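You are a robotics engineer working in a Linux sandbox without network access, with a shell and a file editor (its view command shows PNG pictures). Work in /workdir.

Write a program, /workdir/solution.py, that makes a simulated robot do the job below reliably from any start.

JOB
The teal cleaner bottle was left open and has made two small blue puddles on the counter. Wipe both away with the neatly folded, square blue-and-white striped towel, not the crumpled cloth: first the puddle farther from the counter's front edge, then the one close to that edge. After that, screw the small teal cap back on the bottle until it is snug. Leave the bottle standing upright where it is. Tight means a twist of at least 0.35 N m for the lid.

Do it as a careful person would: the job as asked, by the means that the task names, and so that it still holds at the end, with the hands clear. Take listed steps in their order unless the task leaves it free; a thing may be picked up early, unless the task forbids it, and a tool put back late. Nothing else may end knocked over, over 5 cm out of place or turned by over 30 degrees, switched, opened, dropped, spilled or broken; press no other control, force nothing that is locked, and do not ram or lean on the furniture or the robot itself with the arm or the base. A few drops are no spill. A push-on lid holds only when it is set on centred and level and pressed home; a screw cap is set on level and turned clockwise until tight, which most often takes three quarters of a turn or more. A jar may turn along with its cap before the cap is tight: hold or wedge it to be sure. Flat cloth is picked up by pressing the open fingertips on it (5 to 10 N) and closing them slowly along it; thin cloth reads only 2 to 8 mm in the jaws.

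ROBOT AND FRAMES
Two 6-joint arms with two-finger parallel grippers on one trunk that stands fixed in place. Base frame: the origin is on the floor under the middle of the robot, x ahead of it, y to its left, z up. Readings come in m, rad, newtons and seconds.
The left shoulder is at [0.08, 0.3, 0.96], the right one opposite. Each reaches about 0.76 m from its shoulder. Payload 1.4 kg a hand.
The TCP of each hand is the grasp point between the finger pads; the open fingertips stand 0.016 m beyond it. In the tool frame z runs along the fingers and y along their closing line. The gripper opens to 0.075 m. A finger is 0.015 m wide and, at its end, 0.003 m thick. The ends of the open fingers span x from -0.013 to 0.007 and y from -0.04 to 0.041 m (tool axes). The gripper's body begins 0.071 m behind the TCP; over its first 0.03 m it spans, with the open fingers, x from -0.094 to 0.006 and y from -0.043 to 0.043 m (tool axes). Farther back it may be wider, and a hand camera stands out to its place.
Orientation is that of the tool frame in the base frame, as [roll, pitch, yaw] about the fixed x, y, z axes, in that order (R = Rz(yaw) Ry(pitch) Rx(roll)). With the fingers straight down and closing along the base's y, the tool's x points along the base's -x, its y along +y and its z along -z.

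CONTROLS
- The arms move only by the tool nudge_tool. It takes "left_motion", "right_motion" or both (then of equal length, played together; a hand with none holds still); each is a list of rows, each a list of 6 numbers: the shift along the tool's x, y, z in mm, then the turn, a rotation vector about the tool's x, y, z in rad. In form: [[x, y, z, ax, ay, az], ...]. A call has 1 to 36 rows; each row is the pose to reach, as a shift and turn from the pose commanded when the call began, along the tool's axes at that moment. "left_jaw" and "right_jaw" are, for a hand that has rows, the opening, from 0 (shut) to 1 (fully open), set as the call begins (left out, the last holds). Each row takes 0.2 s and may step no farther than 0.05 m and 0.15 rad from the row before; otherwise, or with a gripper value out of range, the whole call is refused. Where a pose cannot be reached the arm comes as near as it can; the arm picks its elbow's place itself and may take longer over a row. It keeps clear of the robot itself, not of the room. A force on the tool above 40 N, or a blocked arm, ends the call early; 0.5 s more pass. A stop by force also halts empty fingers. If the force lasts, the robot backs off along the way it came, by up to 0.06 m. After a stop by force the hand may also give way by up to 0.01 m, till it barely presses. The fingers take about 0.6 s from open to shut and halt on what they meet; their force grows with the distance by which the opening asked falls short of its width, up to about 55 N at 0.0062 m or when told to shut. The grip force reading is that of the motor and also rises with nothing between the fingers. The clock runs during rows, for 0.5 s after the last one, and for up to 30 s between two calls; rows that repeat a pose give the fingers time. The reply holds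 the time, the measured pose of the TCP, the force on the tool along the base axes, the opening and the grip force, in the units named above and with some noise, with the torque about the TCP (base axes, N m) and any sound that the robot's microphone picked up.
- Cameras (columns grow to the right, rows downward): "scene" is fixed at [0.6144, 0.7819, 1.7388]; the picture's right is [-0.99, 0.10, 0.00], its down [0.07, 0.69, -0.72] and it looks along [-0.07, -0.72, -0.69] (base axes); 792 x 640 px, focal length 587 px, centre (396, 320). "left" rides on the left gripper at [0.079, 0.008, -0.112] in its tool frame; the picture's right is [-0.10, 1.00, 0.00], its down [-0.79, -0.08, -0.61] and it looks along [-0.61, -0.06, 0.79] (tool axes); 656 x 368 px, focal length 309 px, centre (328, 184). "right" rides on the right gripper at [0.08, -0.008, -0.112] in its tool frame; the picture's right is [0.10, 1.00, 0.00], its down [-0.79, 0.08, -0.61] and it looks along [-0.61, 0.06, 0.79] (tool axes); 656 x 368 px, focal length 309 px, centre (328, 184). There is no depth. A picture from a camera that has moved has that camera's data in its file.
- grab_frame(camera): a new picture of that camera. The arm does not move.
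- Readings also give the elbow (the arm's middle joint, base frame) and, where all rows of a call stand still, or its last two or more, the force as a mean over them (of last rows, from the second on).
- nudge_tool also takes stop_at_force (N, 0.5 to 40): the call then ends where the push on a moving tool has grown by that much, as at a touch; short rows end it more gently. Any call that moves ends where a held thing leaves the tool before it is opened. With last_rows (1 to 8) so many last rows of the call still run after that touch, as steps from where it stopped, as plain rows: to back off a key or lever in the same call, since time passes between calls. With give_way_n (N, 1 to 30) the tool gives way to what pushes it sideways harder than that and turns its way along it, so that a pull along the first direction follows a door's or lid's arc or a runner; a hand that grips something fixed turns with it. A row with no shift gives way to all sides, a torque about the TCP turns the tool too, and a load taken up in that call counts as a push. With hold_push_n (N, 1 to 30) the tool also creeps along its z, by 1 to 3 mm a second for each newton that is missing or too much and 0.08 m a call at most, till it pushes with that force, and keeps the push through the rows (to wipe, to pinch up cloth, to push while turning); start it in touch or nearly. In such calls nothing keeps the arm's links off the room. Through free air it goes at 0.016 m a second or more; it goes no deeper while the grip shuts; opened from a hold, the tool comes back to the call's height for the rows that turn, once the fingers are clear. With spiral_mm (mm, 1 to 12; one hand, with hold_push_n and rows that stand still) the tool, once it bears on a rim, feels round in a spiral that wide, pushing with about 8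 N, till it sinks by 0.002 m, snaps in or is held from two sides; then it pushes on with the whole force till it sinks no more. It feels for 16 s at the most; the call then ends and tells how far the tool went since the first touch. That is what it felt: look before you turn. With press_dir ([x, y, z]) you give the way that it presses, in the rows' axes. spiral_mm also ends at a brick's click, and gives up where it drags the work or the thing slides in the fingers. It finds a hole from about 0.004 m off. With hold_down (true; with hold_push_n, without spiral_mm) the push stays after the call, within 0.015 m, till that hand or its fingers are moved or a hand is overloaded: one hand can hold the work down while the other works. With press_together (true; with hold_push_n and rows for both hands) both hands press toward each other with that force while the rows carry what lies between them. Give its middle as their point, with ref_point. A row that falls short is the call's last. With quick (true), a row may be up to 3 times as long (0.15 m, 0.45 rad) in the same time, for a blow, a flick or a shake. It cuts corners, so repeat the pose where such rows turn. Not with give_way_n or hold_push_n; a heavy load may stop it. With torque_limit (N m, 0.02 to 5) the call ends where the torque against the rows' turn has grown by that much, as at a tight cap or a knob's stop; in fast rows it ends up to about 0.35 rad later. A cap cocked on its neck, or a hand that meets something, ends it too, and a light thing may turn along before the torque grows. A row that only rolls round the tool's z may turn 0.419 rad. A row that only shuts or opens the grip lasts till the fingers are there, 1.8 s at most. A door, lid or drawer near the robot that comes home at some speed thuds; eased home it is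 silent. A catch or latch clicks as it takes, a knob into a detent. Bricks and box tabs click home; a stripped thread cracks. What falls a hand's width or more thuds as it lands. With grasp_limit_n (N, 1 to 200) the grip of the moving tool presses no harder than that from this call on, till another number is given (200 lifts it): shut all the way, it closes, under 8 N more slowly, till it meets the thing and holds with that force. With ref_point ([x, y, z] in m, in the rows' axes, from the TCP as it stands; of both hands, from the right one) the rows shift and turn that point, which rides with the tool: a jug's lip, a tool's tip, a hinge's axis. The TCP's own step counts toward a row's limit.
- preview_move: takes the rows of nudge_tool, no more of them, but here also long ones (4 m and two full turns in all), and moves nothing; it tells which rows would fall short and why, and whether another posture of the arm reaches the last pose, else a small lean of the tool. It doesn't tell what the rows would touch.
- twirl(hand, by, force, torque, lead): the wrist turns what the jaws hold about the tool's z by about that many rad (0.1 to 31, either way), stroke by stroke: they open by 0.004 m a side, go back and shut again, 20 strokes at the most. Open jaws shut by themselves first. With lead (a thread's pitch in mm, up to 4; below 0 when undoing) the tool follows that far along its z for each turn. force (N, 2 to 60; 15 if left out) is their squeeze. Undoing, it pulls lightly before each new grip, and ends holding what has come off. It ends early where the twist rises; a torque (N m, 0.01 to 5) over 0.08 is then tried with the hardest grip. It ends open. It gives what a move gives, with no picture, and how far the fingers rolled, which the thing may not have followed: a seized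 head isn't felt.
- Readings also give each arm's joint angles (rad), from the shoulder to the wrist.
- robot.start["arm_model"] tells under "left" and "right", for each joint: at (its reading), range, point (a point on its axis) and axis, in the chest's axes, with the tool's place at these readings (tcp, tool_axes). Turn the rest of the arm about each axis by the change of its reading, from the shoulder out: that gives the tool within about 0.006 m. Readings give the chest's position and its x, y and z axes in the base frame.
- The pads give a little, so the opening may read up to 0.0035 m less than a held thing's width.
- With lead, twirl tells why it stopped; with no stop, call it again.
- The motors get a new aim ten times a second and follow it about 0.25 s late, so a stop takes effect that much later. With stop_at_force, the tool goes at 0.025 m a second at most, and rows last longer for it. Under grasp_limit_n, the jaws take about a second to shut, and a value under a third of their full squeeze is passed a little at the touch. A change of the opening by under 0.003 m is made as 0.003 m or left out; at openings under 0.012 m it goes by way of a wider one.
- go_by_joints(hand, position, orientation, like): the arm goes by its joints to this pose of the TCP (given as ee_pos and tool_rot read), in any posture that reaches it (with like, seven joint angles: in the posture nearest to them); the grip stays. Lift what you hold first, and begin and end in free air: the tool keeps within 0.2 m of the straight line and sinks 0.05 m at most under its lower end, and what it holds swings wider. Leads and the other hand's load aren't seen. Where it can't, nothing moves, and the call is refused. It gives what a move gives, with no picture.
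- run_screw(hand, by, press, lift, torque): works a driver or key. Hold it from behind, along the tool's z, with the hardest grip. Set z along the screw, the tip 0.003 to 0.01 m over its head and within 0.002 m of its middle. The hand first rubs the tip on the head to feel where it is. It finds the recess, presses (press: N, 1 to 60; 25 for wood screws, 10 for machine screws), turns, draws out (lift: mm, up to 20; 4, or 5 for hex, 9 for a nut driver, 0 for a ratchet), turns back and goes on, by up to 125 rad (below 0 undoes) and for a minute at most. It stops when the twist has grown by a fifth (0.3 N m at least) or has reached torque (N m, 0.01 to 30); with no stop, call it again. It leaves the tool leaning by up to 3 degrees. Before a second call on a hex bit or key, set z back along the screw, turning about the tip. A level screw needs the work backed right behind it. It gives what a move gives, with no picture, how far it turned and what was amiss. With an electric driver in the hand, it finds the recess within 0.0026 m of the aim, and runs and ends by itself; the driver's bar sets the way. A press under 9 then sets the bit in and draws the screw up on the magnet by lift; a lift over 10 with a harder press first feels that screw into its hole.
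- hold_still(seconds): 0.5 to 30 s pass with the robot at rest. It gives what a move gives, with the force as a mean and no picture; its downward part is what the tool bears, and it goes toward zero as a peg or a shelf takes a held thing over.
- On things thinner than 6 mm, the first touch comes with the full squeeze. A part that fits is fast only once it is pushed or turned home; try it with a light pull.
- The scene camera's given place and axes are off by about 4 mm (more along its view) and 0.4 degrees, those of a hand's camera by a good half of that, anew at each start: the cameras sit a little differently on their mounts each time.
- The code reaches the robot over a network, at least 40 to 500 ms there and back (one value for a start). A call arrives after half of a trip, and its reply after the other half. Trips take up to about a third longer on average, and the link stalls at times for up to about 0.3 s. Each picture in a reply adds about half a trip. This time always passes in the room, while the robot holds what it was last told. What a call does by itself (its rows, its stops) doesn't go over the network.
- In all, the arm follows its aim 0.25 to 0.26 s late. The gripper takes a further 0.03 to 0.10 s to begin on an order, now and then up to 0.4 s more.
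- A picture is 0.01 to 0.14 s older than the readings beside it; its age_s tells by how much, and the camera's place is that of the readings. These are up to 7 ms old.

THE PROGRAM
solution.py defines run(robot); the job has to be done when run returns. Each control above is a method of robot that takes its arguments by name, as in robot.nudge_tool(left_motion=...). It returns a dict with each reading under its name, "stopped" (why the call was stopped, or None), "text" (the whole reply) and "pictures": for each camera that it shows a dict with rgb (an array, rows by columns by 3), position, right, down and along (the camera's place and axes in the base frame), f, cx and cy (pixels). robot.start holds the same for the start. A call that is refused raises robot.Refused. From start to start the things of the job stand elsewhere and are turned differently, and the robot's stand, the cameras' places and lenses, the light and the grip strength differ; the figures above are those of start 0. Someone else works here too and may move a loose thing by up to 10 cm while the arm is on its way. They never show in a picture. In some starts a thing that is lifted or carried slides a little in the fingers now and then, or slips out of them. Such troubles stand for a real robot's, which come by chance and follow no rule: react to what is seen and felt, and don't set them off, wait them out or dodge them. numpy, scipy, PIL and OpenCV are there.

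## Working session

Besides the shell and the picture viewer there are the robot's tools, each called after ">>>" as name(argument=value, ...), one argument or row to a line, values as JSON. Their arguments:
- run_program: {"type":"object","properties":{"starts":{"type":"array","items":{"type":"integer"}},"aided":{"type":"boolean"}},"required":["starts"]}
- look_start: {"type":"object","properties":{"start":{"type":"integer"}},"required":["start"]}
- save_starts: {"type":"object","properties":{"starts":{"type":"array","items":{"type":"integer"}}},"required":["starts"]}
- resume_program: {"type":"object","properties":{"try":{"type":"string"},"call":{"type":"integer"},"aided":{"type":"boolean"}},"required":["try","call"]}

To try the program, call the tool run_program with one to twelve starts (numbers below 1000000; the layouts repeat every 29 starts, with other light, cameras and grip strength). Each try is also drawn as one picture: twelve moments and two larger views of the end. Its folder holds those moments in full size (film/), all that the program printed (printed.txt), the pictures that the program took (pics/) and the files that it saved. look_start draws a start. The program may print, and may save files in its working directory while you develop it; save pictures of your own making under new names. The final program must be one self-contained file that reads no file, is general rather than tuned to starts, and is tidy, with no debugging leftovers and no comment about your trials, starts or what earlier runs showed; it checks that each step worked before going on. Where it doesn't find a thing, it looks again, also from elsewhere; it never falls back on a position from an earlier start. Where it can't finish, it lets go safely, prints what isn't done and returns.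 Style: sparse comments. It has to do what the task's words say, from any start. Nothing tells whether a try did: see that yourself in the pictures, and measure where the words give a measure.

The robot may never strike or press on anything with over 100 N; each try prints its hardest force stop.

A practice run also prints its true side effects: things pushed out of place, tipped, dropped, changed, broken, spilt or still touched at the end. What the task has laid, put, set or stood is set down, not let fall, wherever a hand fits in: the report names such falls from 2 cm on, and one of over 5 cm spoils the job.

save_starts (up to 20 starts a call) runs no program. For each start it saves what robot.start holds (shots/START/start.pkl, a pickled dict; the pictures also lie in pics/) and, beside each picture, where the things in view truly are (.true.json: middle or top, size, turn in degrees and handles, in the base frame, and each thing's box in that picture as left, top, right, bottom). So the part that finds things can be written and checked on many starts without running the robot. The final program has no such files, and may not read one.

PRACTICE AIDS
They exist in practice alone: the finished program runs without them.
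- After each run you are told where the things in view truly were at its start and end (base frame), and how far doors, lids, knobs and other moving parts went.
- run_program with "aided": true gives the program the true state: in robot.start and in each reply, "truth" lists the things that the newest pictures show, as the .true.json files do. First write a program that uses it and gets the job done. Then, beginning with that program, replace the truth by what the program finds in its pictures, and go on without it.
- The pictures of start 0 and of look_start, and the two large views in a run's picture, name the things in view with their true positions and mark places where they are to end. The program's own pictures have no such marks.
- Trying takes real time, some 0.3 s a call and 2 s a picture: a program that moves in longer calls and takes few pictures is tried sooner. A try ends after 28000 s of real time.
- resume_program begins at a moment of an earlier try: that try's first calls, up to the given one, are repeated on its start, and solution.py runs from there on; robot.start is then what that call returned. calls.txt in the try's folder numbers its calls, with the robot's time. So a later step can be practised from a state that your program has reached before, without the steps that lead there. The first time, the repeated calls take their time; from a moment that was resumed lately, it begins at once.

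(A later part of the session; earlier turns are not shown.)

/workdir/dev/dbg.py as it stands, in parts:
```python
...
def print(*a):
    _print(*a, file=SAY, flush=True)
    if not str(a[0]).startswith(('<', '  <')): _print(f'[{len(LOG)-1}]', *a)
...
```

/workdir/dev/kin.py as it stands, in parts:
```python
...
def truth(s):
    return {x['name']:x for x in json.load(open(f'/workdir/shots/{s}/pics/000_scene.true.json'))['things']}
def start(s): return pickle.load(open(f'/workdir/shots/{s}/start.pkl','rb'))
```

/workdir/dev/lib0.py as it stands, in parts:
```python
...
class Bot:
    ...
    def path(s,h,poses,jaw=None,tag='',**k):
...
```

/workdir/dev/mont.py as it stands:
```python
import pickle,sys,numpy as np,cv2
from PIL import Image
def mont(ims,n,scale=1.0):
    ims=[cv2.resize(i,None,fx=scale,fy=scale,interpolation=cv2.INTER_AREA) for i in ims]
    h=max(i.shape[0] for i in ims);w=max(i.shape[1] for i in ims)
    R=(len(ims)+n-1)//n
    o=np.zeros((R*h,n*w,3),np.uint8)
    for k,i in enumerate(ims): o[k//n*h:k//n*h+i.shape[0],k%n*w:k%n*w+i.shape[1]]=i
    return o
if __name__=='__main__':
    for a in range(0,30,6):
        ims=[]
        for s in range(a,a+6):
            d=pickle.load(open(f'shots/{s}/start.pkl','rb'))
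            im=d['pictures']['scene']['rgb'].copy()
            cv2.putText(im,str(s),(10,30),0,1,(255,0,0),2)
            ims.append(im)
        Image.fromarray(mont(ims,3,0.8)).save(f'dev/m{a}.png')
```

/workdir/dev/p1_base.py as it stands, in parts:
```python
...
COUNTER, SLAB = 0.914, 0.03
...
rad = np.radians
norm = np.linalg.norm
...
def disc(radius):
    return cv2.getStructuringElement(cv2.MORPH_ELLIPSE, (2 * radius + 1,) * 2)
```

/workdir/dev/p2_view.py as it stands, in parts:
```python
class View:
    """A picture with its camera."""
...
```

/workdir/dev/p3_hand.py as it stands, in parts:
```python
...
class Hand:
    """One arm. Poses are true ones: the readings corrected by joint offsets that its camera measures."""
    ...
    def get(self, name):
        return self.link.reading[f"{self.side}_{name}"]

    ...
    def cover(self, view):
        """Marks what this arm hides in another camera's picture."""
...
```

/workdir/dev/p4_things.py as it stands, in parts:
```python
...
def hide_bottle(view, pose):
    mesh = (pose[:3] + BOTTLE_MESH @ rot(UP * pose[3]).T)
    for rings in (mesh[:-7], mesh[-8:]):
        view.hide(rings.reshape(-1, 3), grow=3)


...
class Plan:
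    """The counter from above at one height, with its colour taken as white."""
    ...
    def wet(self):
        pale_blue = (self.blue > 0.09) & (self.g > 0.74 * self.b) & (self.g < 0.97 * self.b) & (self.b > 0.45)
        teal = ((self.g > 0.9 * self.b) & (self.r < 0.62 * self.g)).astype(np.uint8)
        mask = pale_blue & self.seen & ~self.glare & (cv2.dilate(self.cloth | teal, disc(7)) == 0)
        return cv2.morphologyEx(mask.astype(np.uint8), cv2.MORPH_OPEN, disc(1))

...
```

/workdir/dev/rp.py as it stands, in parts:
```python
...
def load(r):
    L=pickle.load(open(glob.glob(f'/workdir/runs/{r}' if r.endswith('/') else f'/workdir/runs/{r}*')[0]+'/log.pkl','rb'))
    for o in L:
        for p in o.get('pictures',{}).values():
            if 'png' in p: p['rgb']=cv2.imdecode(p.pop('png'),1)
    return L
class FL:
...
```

```bash
cd /workdir/dev; cat p5_job.py; cat p7_run.py; cat kin.py; ls ../shots | wc -l
```

```text
class Room:
    """Both arms, what is known of the counter, and safe ways and views over it."""

    def __init__(self, robot):
        self.link = Link(robot)
        self.left, self.right = Hand(self.link, "left"), Hand(self.link, "right")
        self.edge = None
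        self.bottle = None

    def gaps(self, p, R, opening):
        """How far a hand is from the counter and from the bottle."""
        hull = p + hand_hull(opening) @ R.T
        counter = np.maximum((self.edge or 0.28) - hull[:, 0], hull[:, 2] - COUNTER).min()
        if self.bottle is None:
            return np.array([counter, 1.0])
        skin = BOTTLE_MESH[::2, ::3].reshape(-1, 3) * [1, 1, 1.07]
        skin = self.bottle[:3] + skin @ rot(UP * self.bottle[3]).T
        faces = [ConvexHull(part).equations for part in (hull[:24], hull[24:])]
        return np.array([counter, min((skin @ f[:, :3].T + f[:, 3]).max(1).min() for f in faces)])

    def clear(self, hand, path):
        poses = [hand.fk(q + hand.offsets) for q in path]
        places = np.array([p for p, _ in poses])
        gaps = np.array([self.gaps(p, R, hand.get("grip_width")) for p, R in poses])
        wanted = np.minimum(*(gaps[k] - 0.003 + 0.2 * norm(places - places[k], axis=1)[:, None] for k in (0, -1)))
        return np.all(gaps >= np.minimum(wanted, 0.035))

    def travel(self, hand, p, R, step=0.035):
        def detours(q):
            at, turned = hand.fk(q + hand.offsets)
            for back, up in ((0, 0), (0, 0.05), (0.08, 0.03), (0.16, 0.05), (0, 0.15), (0.12, 0.15), (0.05, 0.3)):
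                via = hand.ik(at + up * UP - back * heading(yaw_of(turned)), turned, q)
                if via is not None:
                    yield back + up, via

        start, goal = hand.sent_angles(), hand.solve(p, R)
        ways = [(a + b, [first, second]) for a, first in detours(start) for b, second in detours(goal)]
        ways += [(a + b + 1, [first, hand.solve(*hand.rest_pose()), second])
                 for a, first in detours(start) for b, second in detours(goal)]
        for _, vias in sorted(ways, key=lambda way: way[0]):
            path = hand.spaced(vias + [goal], step)
            if self.clear(hand, [start] + path):
                if hand.send(path):
                    raise Trouble(f"the {hand.side} arm was stopped on its way")
                return
        raise Trouble(f"the {hand.side} arm has no clear way")

    def rest(self, hand, swing=0.0):
        p, R = hand.rest_pose(swing)
        if norm(hand.sent_angles() - hand.solve(p, R)) > 0.03:
            self.travel(hand, p, R)
        if hand.adrift:
            hand.anchor(p, R)

    def rest_both(self):
        self.rest(self.left)
        self.rest(self.right)

    def scene(self):
        view = View(self.link.picture("scene"))
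        view.arms = [self.left, self.right]
        return view

    def overlook(self, hand, target, apart=0.2):
        """A picture from the hand, raised in front of the counter."""
        yaw, distance = hand.bearing(target)
        room = ((self.edge or 0.28) - 0.07 - hand.shoulder[0]) / np.cos(yaw)
        radius = max(0.18, min(distance - apart, room, 0.4))
        self.travel(hand, np.r_[hand.shoulder, 1.10] + radius * heading(yaw), aim(yaw, rad(62)))
        return hand.look(level=True)

    def lookouts(self, hands):
        """Views of the counter from one place after another; only the given hands are moved for them."""
        yield self.scene()
        for swing in (0.9, -0.7):
            for hand in hands:
                self.rest(hand, swing * np.sign(hand.shoulder[1]))
            yield self.scene()
        for y in (0.0, 0.25):
            for hand in hands:
                yield self.overlook(hand, [0.6, y * np.sign(hand.shoulder[1])])
                self.rest(hand)

    def find(self, name, finder, hands=None):
        for moved, view in enumerate(self.lookouts(hands or (self.left, self.right))):
            found = finder(view)
            if found is not None:
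                if moved:
                    self.rest_both()
                return found
        raise Trouble(f"{name} was not found")

    def plan(self, view, z=COUNTER):
        for hand in view.arms:
            hand.cover(view)
        if self.bottle is not None:
            hide_bottle(view, self.bottle)
        return Plan(view, z)

    def survey(self):
        for hand in (self.left, self.right):
            hand.look(self.link.start["pictures"][hand.side], level=True)
        for hand in (self.left, self.right):
            p, R = hand.pose()
            hand.anchor(p - [0.05, 0, 0], R)
            hand.swing(*hand.rest_pose())
        self.edge = self.find("the counter's edge", lambda view: self.plan(view).edge())
        self.bottle = self.find("the bottle", find_bottle)


class Wiping:
    """The left fingertips press on the towel and slide it over each puddle."""

    PRESS = 6.5

    def __init__(self, room):
        self.room, self.hand = room, room.left
        self.home = self.towel = self.puddles = None
        self.wiped = 0

    def towel_in(self, view):
        return self.room.plan(view, COUNTER + TOWEL_H / 2).towel(self.room.edge)

    def find_puddles(self):
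        """Both puddles, the one farther from the edge first."""
        seen = []

        def both(view):
            for puddle in self.room.plan(view).puddles(self.room.edge)[:2]:
                if all(norm(puddle - other) > 0.06 for other in seen):
                    seen.append(puddle)
            return sorted(seen[:2], key=lambda puddle: -puddle[0]) if len(seen) > 1 else None

        return self.room.find("one of the puddles", both)

    def look(self):
        """Raises the hand clear and finds the towel again; gives the hand's picture."""
        if self.towel is None:
            self.towel = self.room.find("the towel", self.towel_in)
        view = self.room.overlook(self.hand, self.towel[0] - [0.02, 0.07])
        self.towel = self.room.find("the towel", self.towel_in, [self.hand])
        say('towel', self.towel, np.degrees(self.hand.offsets))
        return view

    def wet_area(self, puddle, view):
        area, seen = 0.0, False
        for view in itertools.chain([view], self.room.lookouts([self.hand])):
            plan = self.room.plan(view)
            near = (norm(plan.points[..., :2] - puddle, axis=-1) < 0.065) & (plan.points[..., 0] > self.room.edge)
            area = max(area, plan.wet()[near].sum() * plan.CELL ** 2)
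            seen = seen | (plan.seen & ~plan.glare)[near]
            if seen.mean() > 0.85:
                return area
        raise Trouble("the place of a puddle cannot be seen")

    def poses(self, route, turn):
        """Poses along the route, as central on the towel as the arm reaches; the pads only bite when steep."""
        legs = [np.linspace(a, b, int(norm(b - a) / 0.012) + 1, endpoint=False) for a, b in zip(route, route[1:])]
        middles = np.vstack(legs + route[-1:])
        middles = np.c_[middles, np.full(len(middles), COUNTER + TOWEL_H)]
        yaws = self.hand.bearing(middles.mean(0))[0] + turn * np.linspace(-0.5, 0.5, len(middles))
        for back, pitch in ((0, 56), (0, 52), (0.01, 50), (0.02, 49), (0.03, 49), (0.04, 48), (0.05, 48), (0.06, 47)):
            poses = [(m - back * heading(yaw) - aim(yaw, rad(pitch)) @ FINGERTIP, aim(yaw, rad(pitch)))
                     for m, yaw in zip(middles, yaws)]
            p, R = max(poses, key=lambda pose: self.hand.bearing(pose[0])[1])
            if self.hand.reaches(p, R, bend=0.4):
                break
        say('hold', back, pitch)
        return poses

    @staticmethod
    def above(p, R):
        return p + 0.035 * UP - 0.025 * heading(yaw_of(R)), R

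    def route(self, puddle, home):
        middle = self.towel[0]
        if puddle is None:
            return [middle, home]
        x = np.clip(puddle[0] + 0.02, self.room.edge + 0.085, home[0] - 0.025)
        onward = np.sign(puddle[1] - middle[1])
        strokes = puddle[1] + onward * np.array([0.01, -0.06, 0.01])
        return [middle] + [np.array([x, y]) for y in (middle[1], *strokes, home[1])] + [home]

    def slide(self, puddle=None):
        """Takes the towel to and fro over the puddle, if one is given, and back to its place."""
        hand, (middle, yaw) = self.hand, self.towel
        home, home_yaw = self.home or self.towel
        poses = self.poses(self.route(puddle, home), np.clip(wrap(home_yaw - yaw, np.pi), -0.5, 0.5))
        p, R = poses[0]
        self.room.travel(hand, *self.above(p, R))
        now = self.towel_in(self.room.scene())
        say('at hover', now)
        if now is not None and 0.035 < norm(now[0] - middle) < 0.16:
            self.towel = now
            return
        hand.move(p + 0.005 * UP, R, step=0.012)
        q = hand.solve(p, R)
        hand.send(hand.spaced([hand.load(q, push) for push in np.r_[0:self.PRESS:5j, self.PRESS]]))
        say('pressed', (hand.pose()[0] - p) * 1e3, np.degrees(rotvec(hand.pose()[1] @ R.T)))
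        if hand.pose()[0][2] > p[2] - 0.65 * TOWEL_H:  # any lower, the fingertips are on the bare counter
            self.towel = self.home = home, home_yaw
            q = self.drag(poses, q)
        hand.send(hand.spaced([hand.load(q, push) for push in np.r_[self.PRESS:0:4j]]))
        hand.move(*self.above(*hand.pose()), step=0.015)

    def drag(self, poses, q):
        """Follows the poses, pressing, while the fingertips stay on the towel; gives the last joint angles."""
        hand = self.hand
        top = hand.pose()[0][2]
        sink = min(top - poses[0][0][2], 0.015) * UP
        for i in range(1, len(poses), 6):
            path = []
            for (before, _), (p, R) in zip(poses[i - 1:], poses[i:i + 6]):
                q = hand.ik(p + sink, R, q, strict=False)
                path.append(hand.load(q, self.PRESS, 0.25 * self.PRESS * unit(p - before + 1e-6 * UP)))
            if hand.send(hand.spaced(path, step=0.016)) or hand.pose()[0][2] < top - 0.009:
                return hand.angles()
        return q

    def wipe(self, puddle):
        for _ in range(5):
            self.slide(puddle)
            area = self.wet_area(puddle, self.look())
            say('wet', area * 1e4)
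            if area < 4e-5:
                return
        raise Trouble("a puddle still shows")

    def in_place(self):
        return self.home is None or (norm(self.towel[0] - self.home[0]) < 0.02
                                     and abs(wrap(self.towel[1] - self.home[1], np.pi)) < rad(12))

    def put_back(self):
        for _ in range(4):
            if self.in_place():
                return
            self.slide()
            self.look()
        raise Trouble("the towel would not go back to its place")

    def finish(self):
        self.puddles = self.puddles or self.find_puddles()
        say('puddles', self.puddles)
        self.look()
        for puddle in self.puddles[self.wiped:]:
            self.wipe(puddle)
            self.wiped += 1
        self.put_back()

    def back_off(self):
        self.room.rest_both()


def persist(step, recover, tries=4):
    """Does the step, recovering and trying again after trouble; tells whether it got done."""
    for attempt in range(tries):
        try:
            if attempt:
                recover()
            step()
            return True
        except (Trouble, ValueError, cv2.error) as trouble:
            print(f"Trouble: {trouble}.")
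    return False


def run(robot):
    room = Room(robot)
    wiping, capping = Wiping(room), Capping(room)
    if persist(room.survey, lambda: None, tries=2):
        if not SKIP_WIPE: persist(wiping.finish, wiping.back_off)
        persist(wiping.back_off, lambda: None, tries=2)
    if wiping.wiped == 2 or SKIP_WIPE:
        persist(capping.finish, capping.recover, tries=7)
        persist(capping.let_go, lambda: None, tries=2)
    room.scene(); say('end')
    undone = [what for what, done in (
        ("wiping the far puddle", wiping.wiped > 0), ("wiping the near puddle", wiping.wiped > 1),
        ("putting the towel back", wiping.in_place()), ("screwing the cap tight", capping.tight),
        ("putting the bottle back", capping.in_place())) if not done]
    print(f"Not done: {', '.join(undone)}." if undone else "Both puddles are wiped and the cap is tight.")
import numpy as np, pickle, json
from scipy.spatial.transform import Rotation as Rot
class Arm:
    def __init__(s,m,chest=np.array([0,0,0.96])):
        k=[0,1,3,4,5,6]
        s.at=np.array(m['at'])[k]; s.ax=np.array(m['axis'])[k]; s.ax/=np.linalg.norm(s.ax,axis=1)[:,None]
        s.pt=np.array(m['point'])[k]+chest; s.rng=np.array(m['range'])[k]
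        s.p0=np.array(m['tcp'])+chest; s.R0=Rot.from_matrix(np.array(m['tool_axes']).T).as_matrix()
    def fk(s,q,full=False):
        R=np.eye(3);t=np.zeros(3);A=[];P=[]
        Rs=Rot.from_rotvec(s.ax*(q-s.at)[:,None]).as_matrix()
        for i in range(6):
            A.append(R@s.ax[i]);P.append(R@s.pt[i]+t)
            t=t+R@(s.pt[i]-Rs[i]@s.pt[i]);R=R@Rs[i]
        p=R@s.p0+t
        if full: return p,R@s.R0,np.array(A),np.array(P)
        return p,R@s.R0
    def ik(s,p,R,q0=None,it=60):
        q=s.at.copy() if q0 is None else q0.copy()
        for _ in range(it):
            pp,RR,A,P=s.fk(q,True)
            e=np.r_[p-pp,0.2*Rot.from_matrix(R@RR.T).as_rotvec()]
            if np.linalg.norm(e)<1e-4:break
            J=np.vstack([np.cross(A,pp-P).T,0.2*A.T])
            dq=np.linalg.solve(J.T@J+1e-4*np.eye(6),J.T@e)
            dq*=min(1,0.4/np.abs(dq).max())
            q=np.clip(q+dq,s.rng[:,0],s.rng[:,1])
        return q,np.linalg.norm(e)
def tool(yaw,pitch,roll=0):
    z=np.array([np.cos(yaw)*np.cos(pitch),np.sin(yaw)*np.cos(pitch),-np.sin(pitch)])
    y=np.array([-np.sin(yaw),np.cos(yaw),0]);x=np.cross(y,z)
    return np.c_[x,y,z]@Rot.from_rotvec([0,0,roll]).as_matrix()
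def truth(s):
    return {x['name']:x for x in json.load(open(f'/workdir/shots/{s}/pics/000_scene.true.json'))['things']}
def start(s): return pickle.load(open(f'/workdir/shots/{s}/start.pkl','rb'))
300
```

```bash
cd /workdir/dev; cat rp.py; cat fin.py; cat ed.py; cat pr.sh; ./pr.sh '030_start2902' | head -60
```

```text
# replay helper: views with corrected camera from a log
import pickle,sys,glob,time
from PIL import Image
exec(open('/workdir/dev/p1_base.py').read()+open('/workdir/dev/p2_view.py').read()+open('/workdir/dev/p3_hand.py').read()+open('/workdir/dev/p4_things.py').read())
from mont import mont
np.set_printoptions(precision=4,suppress=True,linewidth=200)
def load(r):
    L=pickle.load(open(glob.glob(f'/workdir/runs/{r}' if r.endswith('/') else f'/workdir/runs/{r}*')[0]+'/log.pkl','rb'))
    for o in L:
        for p in o.get('pictures',{}).values():
            if 'png' in p: p['rgb']=cv2.imdecode(p.pop('png'),1)
    return L
class FL:
    def __init__(s,r): s.reading=r
def views(L,side,offsets=None,model=None):
    link=FL(model or L[0]);h=Hand(link,side)
    if offsets is not None: h.offsets=rad(np.array(offsets,float))
    for i,o in enumerate(L):
        if side+'_ee_pos' in o: link.reading=o
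        if side in o.get('pictures',{}): yield i,h,h.look(o['pictures'][side])
def draw(v,uvs,S=4,W=80):
    c=np.vstack(uvs).mean(0).astype(int);im=np.pad(v.rgb,((W*2,W*2),(W*2,W*2),(0,0)))[c[1]+W:c[1]+3*W,c[0]+W:c[0]+3*W]
    im=cv2.resize((255*(im/255)**0.7).astype(np.uint8),None,fx=S,fy=S,interpolation=cv2.INTER_CUBIC)
    for uv in uvs:
        for p in uv: cv2.circle(im,tuple(np.round((p-c+W+0.5)*S-0.5).astype(int).tolist()),1,(255,0,0),-1)
    return im
import re
s=''.join(open('/workdir/dev/'+n).read() for n in 'p1_base.py p2_view.py p3_hand.py p4_things.py p5_job.py p6_cap.py p7_run.py'.split())
out=[]
for l in s.split('\n'):
    t=l.strip()
    if re.match(r'((self\.)?hand\.look\(\); |room\.scene\(\); )?say\(',t) or t.endswith('# dbg'): continue
    out.append(l.replace('if not SKIP_WIPE: ','').replace(' or SKIP_WIPE',''))
s='\n'.join(out)
s=re.sub(r'\n{4,}','\n\n\n',s)
s=re.sub(r'(?<=[^\n])\n\n?(class |def )',r'\n\n\n\1',s)
open('/workdir/solution.py','w').write(s.rstrip()+'\n')
class F:
    def __init__(s,n): s.n=n; s.s=open(n).read()
    def rep(s,a,b,count=1):
        assert s.s.count(a)==count,(s.s.count(a),a)
        s.s=s.s.replace(a,b); return s
    def between(s,a,b,new):
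        i=s.s.index(a);j=s.s.index(b,i) if b else len(s.s)
        s.s=s.s[:i]+new+s.s[j:]; return s
    def save(s): open(s.n,'w').write(s.s)
#!/bin/bash
# pr.sh runglob [grep -E keep] [grep -v] [width]
for d in /workdir/runs/$1; do f=$d/say.txt; [ -f $f ] || f=$d/printed.txt; echo "== $d"; sed -E 's/\| W [^|]*//; s/ +/ /g; s/np.float64//g; s/array//g; s/([0-9]\.[0-9]{3})[0-9]+/\1/g; s/, /,/g' $f | grep -E "${2:-.}" | grep -vE "${3:-^$}" | cut -c1-${4:-170}; done
== /workdir/runs/030_start2902
<7> puddles [([0.650,0.133 ]),([0.541,0.639])] | B [0.543,-0.16,1.038] -169.0 0 C [0.55,-0.08,0.926] -90.0 0
<11> towel (([0.672,0.3 ]),(0.052)) [ 0.084 0.019 0.019 0.749 1.456 -0.757 ] | B [0.543,-0.16,1.038] -169.0 0 C [0.55,-0.08,0.926] -90.0 0
<11> hold 0.01 50 | B [0.543,-0.16,1.038] -169.0 0 C [0.55,-0.08,0.926] -90.0 0
<13> at hover (([0.668,0.306]),(0.052)) | B [0.543,-0.16,1.038] -169.0 0 C [0.55,-0.08,0.926] -90.0 0
<15> pressed [-1.164 0.688 -0.117] [0.214 0.304 0.058] | B [0.543,-0.16,1.038] -169.0 0 C [0.55,-0.08,0.926] -90.0 0
<28> towel (([0.682,0.29 ]),(-0.052)) [ 0.084 0.019 0.019 0.749 1.456 -0.757 ] | B [0.543,-0.16,1.038] -169.0 0 C [0.55,-0.08,0.926] -90.0 0
<28> wet 0.0 | B [0.543,-0.16,1.038] -169.0 0 C [0.55,-0.08,0.926] -90.0 0
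<28> hold 0.01 50 | B [0.543,-0.16,1.038] -169.0 0 C [0.55,-0.08,0.926] -90.0 0
<30> at hover (([0.678,0.284]),(-0.104)) | B [0.543,-0.16,1.038] -169.0 0 C [0.55,-0.08,0.926] -90.0 0
<32> pressed [ 0.209 -2.758 0.105] [-0.136 -0.258 -0.103] | B [0.543,-0.16,1.038] -169.0 0 C [0.55,-0.08,0.926] -90.0 0
<53> towel (([0.692,0.302]),(0.261)) [ 0.084 0.019 0.019 0.749 1.456 -0.757 ] | B [0.543,-0.16,1.038] -169.0 0 C [0.55,-0.08,0.926] -90.0 0
<54> wet 19.36 | B [0.543,-0.16,1.038] -169.0 0 C [0.55,-0.08,0.926] -90.0 0
<54> hold 0.03 49 | B [0.543,-0.16,1.038] -169.0 0 C [0.55,-0.08,0.926] -90.0 0
<56> at hover (([0.688,0.298]),(-0.052)) | B [0.543,-0.16,1.038] -169.0 0 C [0.55,-0.08,0.926] -90.0 0
<58> pressed [-1.177 -1.136 -0.073 ] [-0.263 0.150 -0.064] | B [0.543,-0.16,1.038] -169.0 0 C [0.55,-0.08,0.926] -90.0 0
<79> towel (([0.676,0.302]),(0.314)) [ 0.084 0.019 0.019 0.749 1.456 -0.757 ] | B [0.543,-0.16,1.038] -169.0 0 C [0.55,-0.08,0.926] -90.0 0
<80> wet 15.279 | B [0.543,-0.16,1.038] -169.0 0 C [0.55,-0.08,0.926] -90.0 0
<80> hold 0.01 50 | B [0.543,-0.16,1.038] -169.0 0 C [0.55,-0.08,0.926] -90.0 0
<82> at hover (([0.672,0.302]),(0.314)) | B [0.543,-0.16,1.038] -169.0 0 C [0.55,-0.08,0.926] -90.0 0
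<84> pressed [-0.385 -1.882 0.415] [-0.187 -0.076 -0.055 ] | B [0.543,-0.16,1.038] -169.0 0 C [0.55,-0.08,0.926] -90.0 0
<105> towel (([0.692,0.276]),(0.575)) [ 0.084 0.019 0.019 0.749 1.456 -0.757 ] | B [0.543,-0.16,1.038] -169.0 0 C [0.55,-0.08,0.926] -90.0 0
<106> wet 16.48 | B [0.543,-0.16,1.038] -169.0 0 C [0.55,-0.08,0.926] -90.0 0
<106> hold 0.04 48 | B [0.543,-0.16,1.038] -169.0 0 C [0.55,-0.08,0.926] -90.0 0
<108> at hover (([0.688,0.276]),(0.575)) | B [0.543,-0.16,1.038] -169.0 0 C [0.55,-0.08,0.926] -90.0 0
<110> pressed [ 0.395 -1.561 -0.090] [-0.231 -0.235 0.260] | B [0.543,-0.16,1.038] -169.0 0 C [0.55,-0.08,0.926] -90.0 0
<131> towel (([0.67 ,0.286]),(0.157)) [ 0.084 0.019 0.019 0.749 1.456 -0.757 ] | B [0.543,-0.16,1.038] -169.0 0 C [0.55,-0.08,0.926] -90.0 0
<132> wet 11.4 | B [0.543,-0.16,1.038] -169.0 0 C [0.55,-0.08,0.926] -90.0 0
<132> hold 0.01 50 | B [0.543,-0.16,1.038] -169.0 0 C [0.55,-0.08,0.926] -90.0 0
<134> at hover (([0.666,0.292]),(0.209)) | B [0.543,-0.16,1.038] -169.0 0 C [0.55,-0.08,0.926] -90.0 0
<136> pressed [-0.746 -2.086 -0.134] [-0.208 0.164 -0.063] | B [0.543,-0.16,1.038] -169.0 0 C [0.55,-0.08,0.926] -90.0 0
<157> towel (([0.674,0.314]),(-0.052)) [ 0.084 0.019 0.019 0.749 1.456 -0.757 ] | B [0.543,-0.16,1.038] -169.0 0 C [0.55,-0.08,0.926] -90.0 0
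<158> wet 14.559 | B [0.543,-0.16,1.038] -169.0 0 C [0.55,-0.08,0.926] -90.0 0
Trouble: a puddle still shows.
<159> puddles [([0.650,0.133 ]),([0.541,0.639])] | B [0.543,-0.16,1.038] -169.0 0 C [0.55,-0.08,0.926] -90.0 0
<162> towel (([0.672,0.306]),(-0.052)) [ 0.084 0.019 0.019 0.749 1.456 -0.757 ] | B [0.543,-0.16,1.038] -169.0 0 C [0.55,-0.08,0.926] -90.0 0
<162> hold 0.01 50 | B [0.543,-0.16,1.038] -169.0 0 C [0.55,-0.08,0.926] -90.0 0
<164> at hover (([0.67 ,0.312]),(-0.052)) | B [0.543,-0.16,1.038] -169.0 0 C [0.55,-0.08,0.926] -90.0 0
<166> pressed [-0.632 -1.864 -0.201 ] [-0.038 0.025 -0.009] | B [0.543,-0.16,1.038] -169.0 0 C [0.55,-0.08,0.926] -90.0 0
<187> towel (([0.676,0.312]),(0.104)) [ 0.084 0.019 0.019 0.749 1.456 -0.757 ] | B [0.543,-0.16,1.038] -169.0 0 C [0.55,-0.08,0.926] -90.0 0
<188> wet 15.68 | B [0.543,-0.16,1.038] -169.0 0 C [0.55,-0.08,0.926] -90.0 0
<188> hold 0.01 50 | B [0.543,-0.16,1.038] -169.0 0 C [0.55,-0.08,0.926] -90.0 0
<190> at hover (([0.672,0.314]),(0.157)) | B [0.543,-0.16,1.038] -169.0 0 C [0.55,-0.08,0.926] -90.0 0
<192> pressed [-0.595 -2.215 -0.166] [-0.102 0.059 0.059] | B [0.543,-0.16,1.038] -169.0 0 C [0.55,-0.08,0.926] -90.0 0
<213> towel (([0.688,0.308]),(0.261)) [ 0.084 0.019 0.019 0.749 1.456 -0.757 ] | B [0.543,-0.16,1.038] -169.0 0 C [0.55,-0.08,0.926] -90.0 0
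<214> wet 17.4 | B [0.543,-0.16,1.038] -169.0 0 C [0.55,-0.08,0.926] -90.0 0
<214> hold 0.02 49 | B [0.543,-0.16,1.038] -169.0 0 C [0.55,-0.08,0.926] -90.0 0
<216> at hover (([0.684,0.31 ]),(0.261)) | B [0.543,-0.16,1.038] -169.0 0 C [0.55,-0.08,0.926] -90.0 0
<218> pressed [-1.591 -1.244 0.279] [-0.314 0.035 -0.316] | B [0.543,-0.16,1.038] -169.0 0 C [0.55,-0.08,0.926] -90.0 0
<239> towel (([0.682,0.278]),(0.575)) [ 0.084 0.019 0.019 0.749 1.456 -0.757 ] | B [0.543,-0.16,1.038] -169.0 0 C [0.55,-0.08,0.926] -90.0 0
<240> wet 15.24 | B [0.543,-0.16,1.038] -169.0 0 C [0.55,-0.08,0.926] -90.0 0
<240> hold 0.03 49 | B [0.543,-0.16,1.038] -169.0 0 C [0.55,-0.08,0.926] -90.0 0
<242> at hover (([0.676,0.282]),(0.628)) | B [0.543,-0.16,1.038] -169.0 0 C [0.55,-0.08,0.926] -90.0 0
<244> pressed [-0.946 -1.936 0.106 ] [-0.263 0.077 0.030] | B [0.543,-0.16,1.038] -169.0 0 C [0.55,-0.08,0.926] -90.0 0
<265> towel (([0.674,0.27 ]),(0.366)) [ 0.084 0.019 0.019 0.749 1.456 -0.757 ] | B [0.543,-0.16,1.038] -169.0 0 C [0.55,-0.08,0.926] -90.0 0
<266> wet 13.52 | B [0.543,-0.16,1.038] -169.0 0 C [0.55,-0.08,0.926] -90.0 0
<266> hold 0.02 49 | B [0.543,-0.16,1.038] -169.0 0 C [0.55,-0.08,0.926] -90.0 0
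<268> at hover (([0.67 ,0.272]),(0.418)) | B [0.543,-0.16,1.038] -169.0 0 C [0.55,-0.08,0.926] -90.0 0
<270> pressed [-0.238 -1.218 -0.335] [-0.210 -0.014 0.117] | B [0.543,-0.16,1.038] -169.0 0 C [0.55,-0.08,0.926] -90.0 0
<291> towel (([0.678,0.276]),(0.523)) [ 0.084 0.019 0.019 0.749 1.456 -0.757 ] | B [0.543,-0.16,1.038] -169.0 0 C [0.55,-0.08,0.926] -90.0 0
```

```bash
cd /workdir/dev; cat > t23.py <<'EOF'
from rp import *
from kin import truth,start
import sys
def feats(P,edge):
    mask = cv2.morphologyEx(P.wet(), cv2.MORPH_CLOSE, disc(4))
    mask[(P.X < edge + 0.005) | (P.X > edge + 0.33)] = 0
    _, labels, stats, _ = cv2.connectedComponentsWithStats(mask)
    areas = stats[:, cv2.CC_STAT_AREA] * P.CELL ** 2
    bare = (np.abs(P.blue) < 0.08) & (P.b > 0.45)
    for k in np.argsort(-areas):
        if k and 3e-4 < areas[k] < 9e-3:
            patch=(labels==k).astype(np.uint8)
            ring=(cv2.dilate(patch, disc(10)) > cv2.dilate(patch, disc(3)))
            around=ring&P.seen
            m=patch>0
            pts=P.points[m][:,:2]
            ev=np.sqrt(np.linalg.eigvalsh(np.cov(pts.T)))
            hull=ConvexHull(pts).volume
            yield pts.mean(0),[areas[k]*1e4,bare[around].mean(),np.median(P.b[m])/np.median(P.b[around]),np.median(P.r[m])/np.median(P.r[around]),np.median(P.blue[m]),np.median(P.b[around]),around.sum()/ring.sum(),ev[1]/ev[0],areas[k]/hull,np.median(P.g[m]/P.b[m])]
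if __name__=='__main__':
    out=[]
    for s in range(int(sys.argv[1]),int(sys.argv[2])):
        d=start(s);T=truth(s) if 'folded tea towel' in truth(s) else truth(s%29)
        w=np.array(T['folded tea towel']['centre'][:2]);edge=w[0]-0.223
        link=FL(d);v=View(d['pictures']['scene'])
        for side in('left','right'): Hand(link,side).cover(v)
        bt=T['cleaner bottle'];hide_bottle(v,np.r_[bt['centre'][:2],COUNTER,rad(bt['yaw'])])
        P=Plan(v);true=[w+[-0.02,-0.165],w+[-0.15,-0.065]]
        for p,f in feats(P,edge):
            k=min(range(2),key=lambda k:norm(p-true[k]))
            out.append((s,k if norm(p-true[k])<0.035 else -1,p,f))
    pickle.dump(out,open(f'/tmp/f{sys.argv[1]}.pkl','wb'))
EOF
export OMP_NUM_THREADS=1; time (python3 t23.py 0 150 & python3 t23.py 150 300; wait)
cat > /tmp/s.py <<'EOF'
import pickle,numpy as np
np.set_printoptions(precision=2,suppress=True,linewidth=200)
o=pickle.load(open('/tmp/f0.pkl','rb'))+pickle.load(open('/tmp/f150.pkl','rb'))
print('area bare brel rrel blue bring seen elong solid g/b')
for k in(0,1):
    F=np.array([f for s,t,p,f in o if t==k]);print(k,len(F));print(np.percentile(F,[0,1,5,50,95,99,100],axis=0))
print('false',sum(t<0 for s,t,p,f in o))
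for s,t,p,f in o:
    if t<0 and f[1]>0.6 and f[0]>5: print(s,s%29,p,np.array(f))
EOF
python3 /tmp/s.py
```

```text
area bare brel rrel blue bring seen elong solid g/b
0 296
[[ 3.76  0.53  0.87  0.57  0.12  1.02  0.56  1.21  0.49  0.83]
 [ 5.98  0.95  0.88  0.58  0.16  1.04  0.74  1.43  0.99  0.83]
 [16.16  1.    0.89  0.59  0.18  1.06  1.    1.45  1.01  0.84]
 [17.    1.    0.9   0.61  0.19  1.1   1.    1.48  1.03  0.85]
 [17.96  1.    0.92  0.65  0.21  1.16  1.    1.52  1.04  0.87]
 [18.48  1.    0.95  0.72  0.22  1.29  1.    2.1   1.05  0.88]
 [18.92  1.    1.02  0.87  0.22  1.45  1.    3.87  1.15  0.89]]
1 291
[[ 5.24  0.83  0.87  0.57  0.13  0.91  0.55  1.28  0.73  0.83]
 [10.03  0.85  0.87  0.58  0.16  0.96  0.61  1.36  0.95  0.83]
 [13.82  0.95  0.89  0.59  0.17  0.98  0.66  1.4   1.02  0.84]
 [17.2   1.    0.93  0.64  0.2   1.05  1.    1.48  1.03  0.85]
 [19.28  1.    1.06  0.76  0.21  1.14  1.    1.71  1.05  0.87]
 [20.41  1.    1.15  0.83  0.22  1.21  1.    2.4   1.05  0.88]
 [20.96  1.    1.26  0.92  0.22  1.37  1.    4.24  1.1   0.88]]
false 64
6 6 [0.75 0.62] [5.24 0.71 0.74 0.59 0.12 1.   0.97 7.85 1.07 0.83]
15 15 [0.75 0.63] [5.88 0.67 0.73 0.65 0.12 0.92 1.   8.36 0.87 0.83]
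18 18 [0.73 0.62] [5.32 0.8  0.73 0.58 0.13 0.93 1.   8.93 0.99 0.82]
21 21 [0.75 0.63] [5.2  0.63 0.81 0.75 0.12 0.88 1.   7.35 0.86 0.83]
33 4 [ 0.38 -0.13] [5.52 0.79 0.78 0.51 0.19 1.12 1.   1.64 1.09 0.95]
45 16 [0.58 0.59] [6.76 0.68 0.73 0.61 0.11 1.03 0.83 8.21 1.03 0.84]
49 20 [0.74 0.52] [5.56 0.75 0.73 0.58 0.13 0.92 0.8  8.76 1.05 0.81]
56 27 [0.75 0.63] [6.32 0.67 0.76 0.68 0.12 0.93 1.   7.77 0.94 0.83]
64 6 [ 0.53 -0.08] [6.12 0.8  0.76 0.5  0.21 1.05 1.   1.69 1.08 0.94]
72 14 [0.73 0.62] [5.8  0.68 0.77 0.65 0.13 1.01 1.   7.95 1.02 0.83]
82 24 [0.74 0.63] [5.4  0.71 0.75 0.62 0.13 1.   1.   9.53 0.78 0.81]
90 3 [ 0.39 -0.14] [6.08 0.79 0.75 0.49 0.22 1.14 1.   1.79 1.08 0.92]
105 18 [0.74 0.63] [5.08 0.75 0.85 0.75 0.12 0.87 1.   7.43 0.86 0.84]
106 19 [0.73 0.61] [5.48 0.72 0.73 0.59 0.13 0.93 1.   8.41 1.   0.83]
119 3 [0.59 0.56] [5.36 0.74 0.72 0.57 0.13 1.03 1.   8.85 0.99 0.82]
120 4 [0.58 0.54] [5.28 0.74 0.71 0.58 0.13 0.99 1.   7.14 0.9  0.82]
122 6 [0.72 0.63] [6.16 0.72 0.84 0.7  0.12 0.79 0.92 8.34 0.81 0.83]
137 21 [0.74 0.62] [5.96 0.75 0.74 0.6  0.13 0.95 1.   8.81 1.   0.81]
142 26 [0.74 0.64] [6.16 0.64 0.85 0.74 0.12 0.87 1.   6.48 1.   0.83]
148 3 [0.59 0.58] [6.8  0.69 0.77 0.63 0.13 0.99 0.79 7.56 1.01 0.82]
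150 5 [0.73 0.62] [5.28 0.71 0.7  0.54 0.14 1.   1.   7.96 0.99 0.81]
162 17 [0.73 0.56] [5.92 0.73 0.73 0.61 0.13 0.94 1.   8.68 1.03 0.81]
166 21 [0.76 0.63] [5.92 0.64 0.84 0.72 0.13 0.86 1.   6.77 0.93 0.82]
169 24 [0.74 0.64] [5.28 0.67 0.82 0.73 0.11 0.91 1.   6.46 0.95 0.85]
199 25 [0.74 0.63] [6.4  0.67 0.73 0.62 0.12 0.93 1.   8.75 0.88 0.82]
219 16 [0.57 0.57] [6.04 0.72 0.74 0.63 0.13 1.01 0.95 8.46 1.01 0.82]
254 22 [0.72 0.59] [5.24 0.75 0.74 0.62 0.12 0.97 1.   8.03 1.02 0.83]
263 2 [0.72 0.6 ] [5.72 0.77 0.74 0.59 0.12 0.98 0.81 9.32 1.04 0.82]
269 8 [0.58 0.58] [6.24 0.74 0.75 0.58 0.13 1.01 1.   7.28 0.93 0.82]
296 6 [0.74 0.64] [5.96 0.69 0.85 0.7  0.13 0.82 1.   5.7  0.95 0.82]
297 7 [0.73 0.62] [5.48 0.69 0.72 0.58 0.13 0.98 1.   7.37 1.06 0.82]
real	0m10.484s
user	0m18.537s
sys	0m1.104s
```

```bash
cd /workdir/dev; export OMP_NUM_THREADS=1; (python3 t15.py $(seq 100 199) > /tmp/a.txt & python3 t15.py $(seq 200 299) > /tmp/b.txt; wait); cat /tmp/a.txt /tmp/b.txt
```

```text
100 [1] vis [1.0, 1.0] stray 3 edge 13 bottle [  8. -10.   0.] towel [ 10. -28.] cap [ 10. -12.] sat 0
120 [1, 0] vis [1.0, 1.0] stray 0 edge 0 bottle [ -3. -15.   0.] towel [  0. -28.] cap [-0. -9.] sat 194
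128 [0, 1] vis [1.0, 1.0] stray 5 edge 6 bottle [ 2. -8. -3.] towel [  6. -32.] cap [  4. -12.] sat 40
157 [0, 1] vis [1.0, 1.0] stray 0 edge -1 bottle [-1. -9.  2.] towel [-10. -30.] cap None sat 138
171 [1, 0] vis [1.0, 1.0] stray 0 edge 8 bottle [10. 11. 16.] towel [8. 4.] cap [ 7. 11.] sat 623
173 [0] vis [1.0, 0.2] stray 0 edge 9 bottle [  7. -13.   2.] towel [ 4. -4.] cap [ 16. -33.] sat 304
181 [1, 0] vis [1.0, 1.0] stray 0 edge 6 bottle [14. -0.  0.] towel [ -2. -28.] cap [ 4. -7.] sat 124
[[0.56  0.73  0.88  0.17 ]
 [0.578 0.759 0.91  0.17 ]
 [0.66  0.84  0.99  0.2  ]
 [0.844 1.053 1.231 0.22 ]
 [0.93  1.14  1.31  0.23 ]]
202 [1, 0] vis [1.0, 0.8] stray 0 edge 2 bottle [ 7. -3. -3.] towel [ -2. -30.] cap [  1. -10.] sat 38
217 [1, 0] vis [1.0, 1.0] stray 14 edge -1 bottle [ 0. -3.  2.] towel [ -6. -32.] cap [ -1. -13.] sat 92
242 [] vis [0.0, 0.0] stray 0 edge 51 bottle [ 2. -9.  1.] towel [-4.  0.] cap None sat 0
251 [1, 0] vis [1.0, 1.0] stray 0 edge 5 bottle None towel [  4. -22.] cap None sat 780
266 [0, 1] vis [1.0, 1.0] stray 0 edge -1 bottle [ -4. -11.   4.] towel [ -8. -30.] cap None sat 148
270 [] vis [0.0, 0.0] stray 0 edge 42 bottle [  1. -17.   2.] towel [-6. -8.] cap [ 12. -37.] sat 542
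284 [1, 0] vis [1.0, 1.0] stray 0 edge -5 bottle [-0. -3. -2.] towel [ -6. -26.] cap [ 2. 12.] sat 34
[[0.57   0.74   0.87   0.14  ]
 [0.5776 0.7576 0.9    0.1776]
 [0.65   0.84   0.99   0.2   ]
 [0.7924 1.     1.17   0.23  ]
 [1.04   1.22   1.43   0.23  ]]
```

```bash
cd /workdir/dev; cat > /tmp/t.py <<'EOF'
import sys; sys.path.insert(0,'/workdir/dev')
from t23 import *
np.set_printoptions(precision=2,suppress=True,linewidth=200)
L=load('030_start2902')
for i in [k for k,o in enumerate(L) if 'scene' in o.get('pictures',{})][:5]:
    v=View(L[i]['pictures']['scene']);link=FL(L[0]);H=[Hand(link,s) for s in('left','right')]
    link.reading=[o for o in L[:i+1] if 'left_ee_pos' in o][-1]
    for h in H: h.cover(v)
    P=Plan(v)
    for p,f in feats(P,.457): print(i,p,np.array(f))
o=pickle.load(open('/tmp/f0.pkl','rb'))+pickle.load(open('/tmp/f150.pkl','rb'))
for s,t,p,f in o:
    if t>=0 and (f[7]>2 or f[1]<0.9 or f[0]<9): print(s,t,p,np.array(f))
EOF
python3 /tmp/t.py; cat t16.py; python3 t16.py 100 242 270 251
```

```text
0 [0.56 0.64] [25.52  0.77  0.37  0.26  0.17  1.24  1.    6.06  0.92  0.8 ]
0 [0.65 0.13] [17.24  1.    0.91  0.66  0.19  1.22  1.    1.46  1.04  0.85]
0 [0.52 0.23] [16.92  1.    0.95  0.67  0.19  1.04  1.    1.46  1.03  0.86]
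5 [0.54 0.64] [22.92  0.85  0.38  0.29  0.14  1.21  1.    4.62  1.05  0.83]
5 [0.65 0.13] [17.08  1.    0.91  0.66  0.18  1.19  1.    1.48  1.03  0.85]
5 [0.52 0.23] [16.52  1.    0.92  0.64  0.18  1.11  1.    1.49  1.02  0.86]
6 [0.54 0.64] [21.76  0.85  0.38  0.28  0.14  1.21  1.    4.51  1.04  0.83]
6 [0.65 0.13] [17.08  1.    0.91  0.66  0.18  1.19  1.    1.47  1.03  0.85]
6 [0.52 0.23] [16.52  1.    0.92  0.64  0.18  1.12  1.    1.49  1.02  0.86]
7 [0.54 0.64] [22.64  0.84  0.38  0.29  0.14  1.21  1.    4.54  1.04  0.82]
7 [0.65 0.13] [17.04  1.    0.91  0.66  0.18  1.19  1.    1.48  1.03  0.85]
7 [0.52 0.23] [16.52  1.    0.92  0.64  0.18  1.12  1.    1.5   1.02  0.86]
8 [0.54 0.64] [21.48  0.84  0.38  0.29  0.14  1.2   1.    4.46  1.04  0.83]
8 [0.65 0.13] [17.08  1.    0.91  0.66  0.18  1.19  1.    1.47  1.03  0.85]
8 [0.52 0.23] [16.56  1.    0.91  0.64  0.18  1.12  1.    1.49  1.02  0.86]
30 1 [0.52 0.28] [18.96  0.86  0.94  0.66  0.17  1.04  1.    1.4   1.03  0.87]
38 1 [0.54 0.29] [18.24  0.85  0.97  0.71  0.17  1.18  1.    1.42  1.04  0.86]
39 0 [0.67 0.18] [5.6  1.   0.89 0.61 0.2  1.15 0.56 3.87 1.01 0.85]
52 1 [0.54 0.22] [13.2   0.98  0.92  0.66  0.18  1.06  0.65  2.04  1.03  0.86]
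55 1 [0.53 0.23] [13.96  1.    0.94  0.66  0.19  1.05  0.65  2.02  1.02  0.85]
59 1 [0.54 0.29] [8.56 1.   0.9  0.62 0.18 1.06 0.61 2.26 1.05 0.86]
71 1 [0.59 0.28] [9.2  0.92 0.92 0.65 0.17 1.09 0.67 2.78 0.95 0.87]
75 1 [0.54 0.18] [10.12  0.99  0.9   0.61  0.18  1.04  0.61  2.63  1.1   0.86]
86 1 [0.53 0.29] [10.76  1.    0.9   0.62  0.19  1.1   0.64  2.18  1.03  0.86]
87 0 [0.67 0.18] [6.76 0.53 0.96 0.87 0.12 1.41 1.   1.85 0.6  0.89]
100 0 [0.71 0.16] [6.   1.   0.95 0.8  0.12 1.4  1.   2.07 0.49 0.89]
144 0 [0.65 0.19] [4.36 0.97 0.91 0.61 0.2  1.12 0.69 2.93 0.92 0.84]
146 1 [0.54 0.28] [18.64  0.85  1.    0.73  0.17  1.11  1.    1.4   1.03  0.87]
173 0 [0.67 0.17] [17.04  0.83  0.9   0.61  0.2   1.13  0.86  1.53  1.03  0.84]
175 1 [0.54 0.29] [17.88  0.89  0.92  0.62  0.18  1.    1.    1.43  1.05  0.86]
203 1 [0.54 0.27] [11.32  0.99  0.9   0.65  0.17  1.12  0.61  2.35  1.05  0.87]
244 1 [0.54 0.22] [5.24 1.   0.9  0.65 0.17 1.07 0.55 4.24 1.1  0.86]
262 1 [0.53 0.28] [18.12  0.83  0.97  0.68  0.17  1.05  1.    1.41  1.04  0.87]
271 0 [0.65 0.2 ] [3.76 1.   0.91 0.61 0.2  1.13 0.62 2.64 1.15 0.85]
292 1 [0.54 0.21] [11.12  0.83  0.94  0.68  0.17  1.05  0.81  2.38  1.03  0.86]
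299 1 [0.53 0.28] [17.84  0.89  1.06  0.73  0.17  0.96  1.    1.42  1.03  0.87]
from rp import *
from kin import truth,start
import sys
ims=[]
for s in map(int,sys.argv[1:]):
    d=start(s);T=truth(s) if 'folded tea towel' in truth(s) else truth(s%29)
    w=np.array(T['folded tea towel']['centre'][:2]);edge=w[0]-0.223
    link=FL(d);v=View(d['pictures']['scene'])
    for side in('left','right'): Hand(link,side).cover(v)
    P=Plan(v)
    uv=v.project(P.points).astype(np.float32)
    im=cv2.remap(v.rgb,uv,None,cv2.INTER_LINEAR)
    o=im.copy();o[P.glare]=(255,255,0);o[P.wet()>0]=(255,0,0)
    c=np.hstack([im,o][0:1]+[o]) if 0 else np.vstack([im[::-1,::-1][60:300,60:450],o[::-1,::-1][60:300,60:450]])
    ims.append(c)
Image.fromarray(np.hstack(ims)).save('v.png')
```

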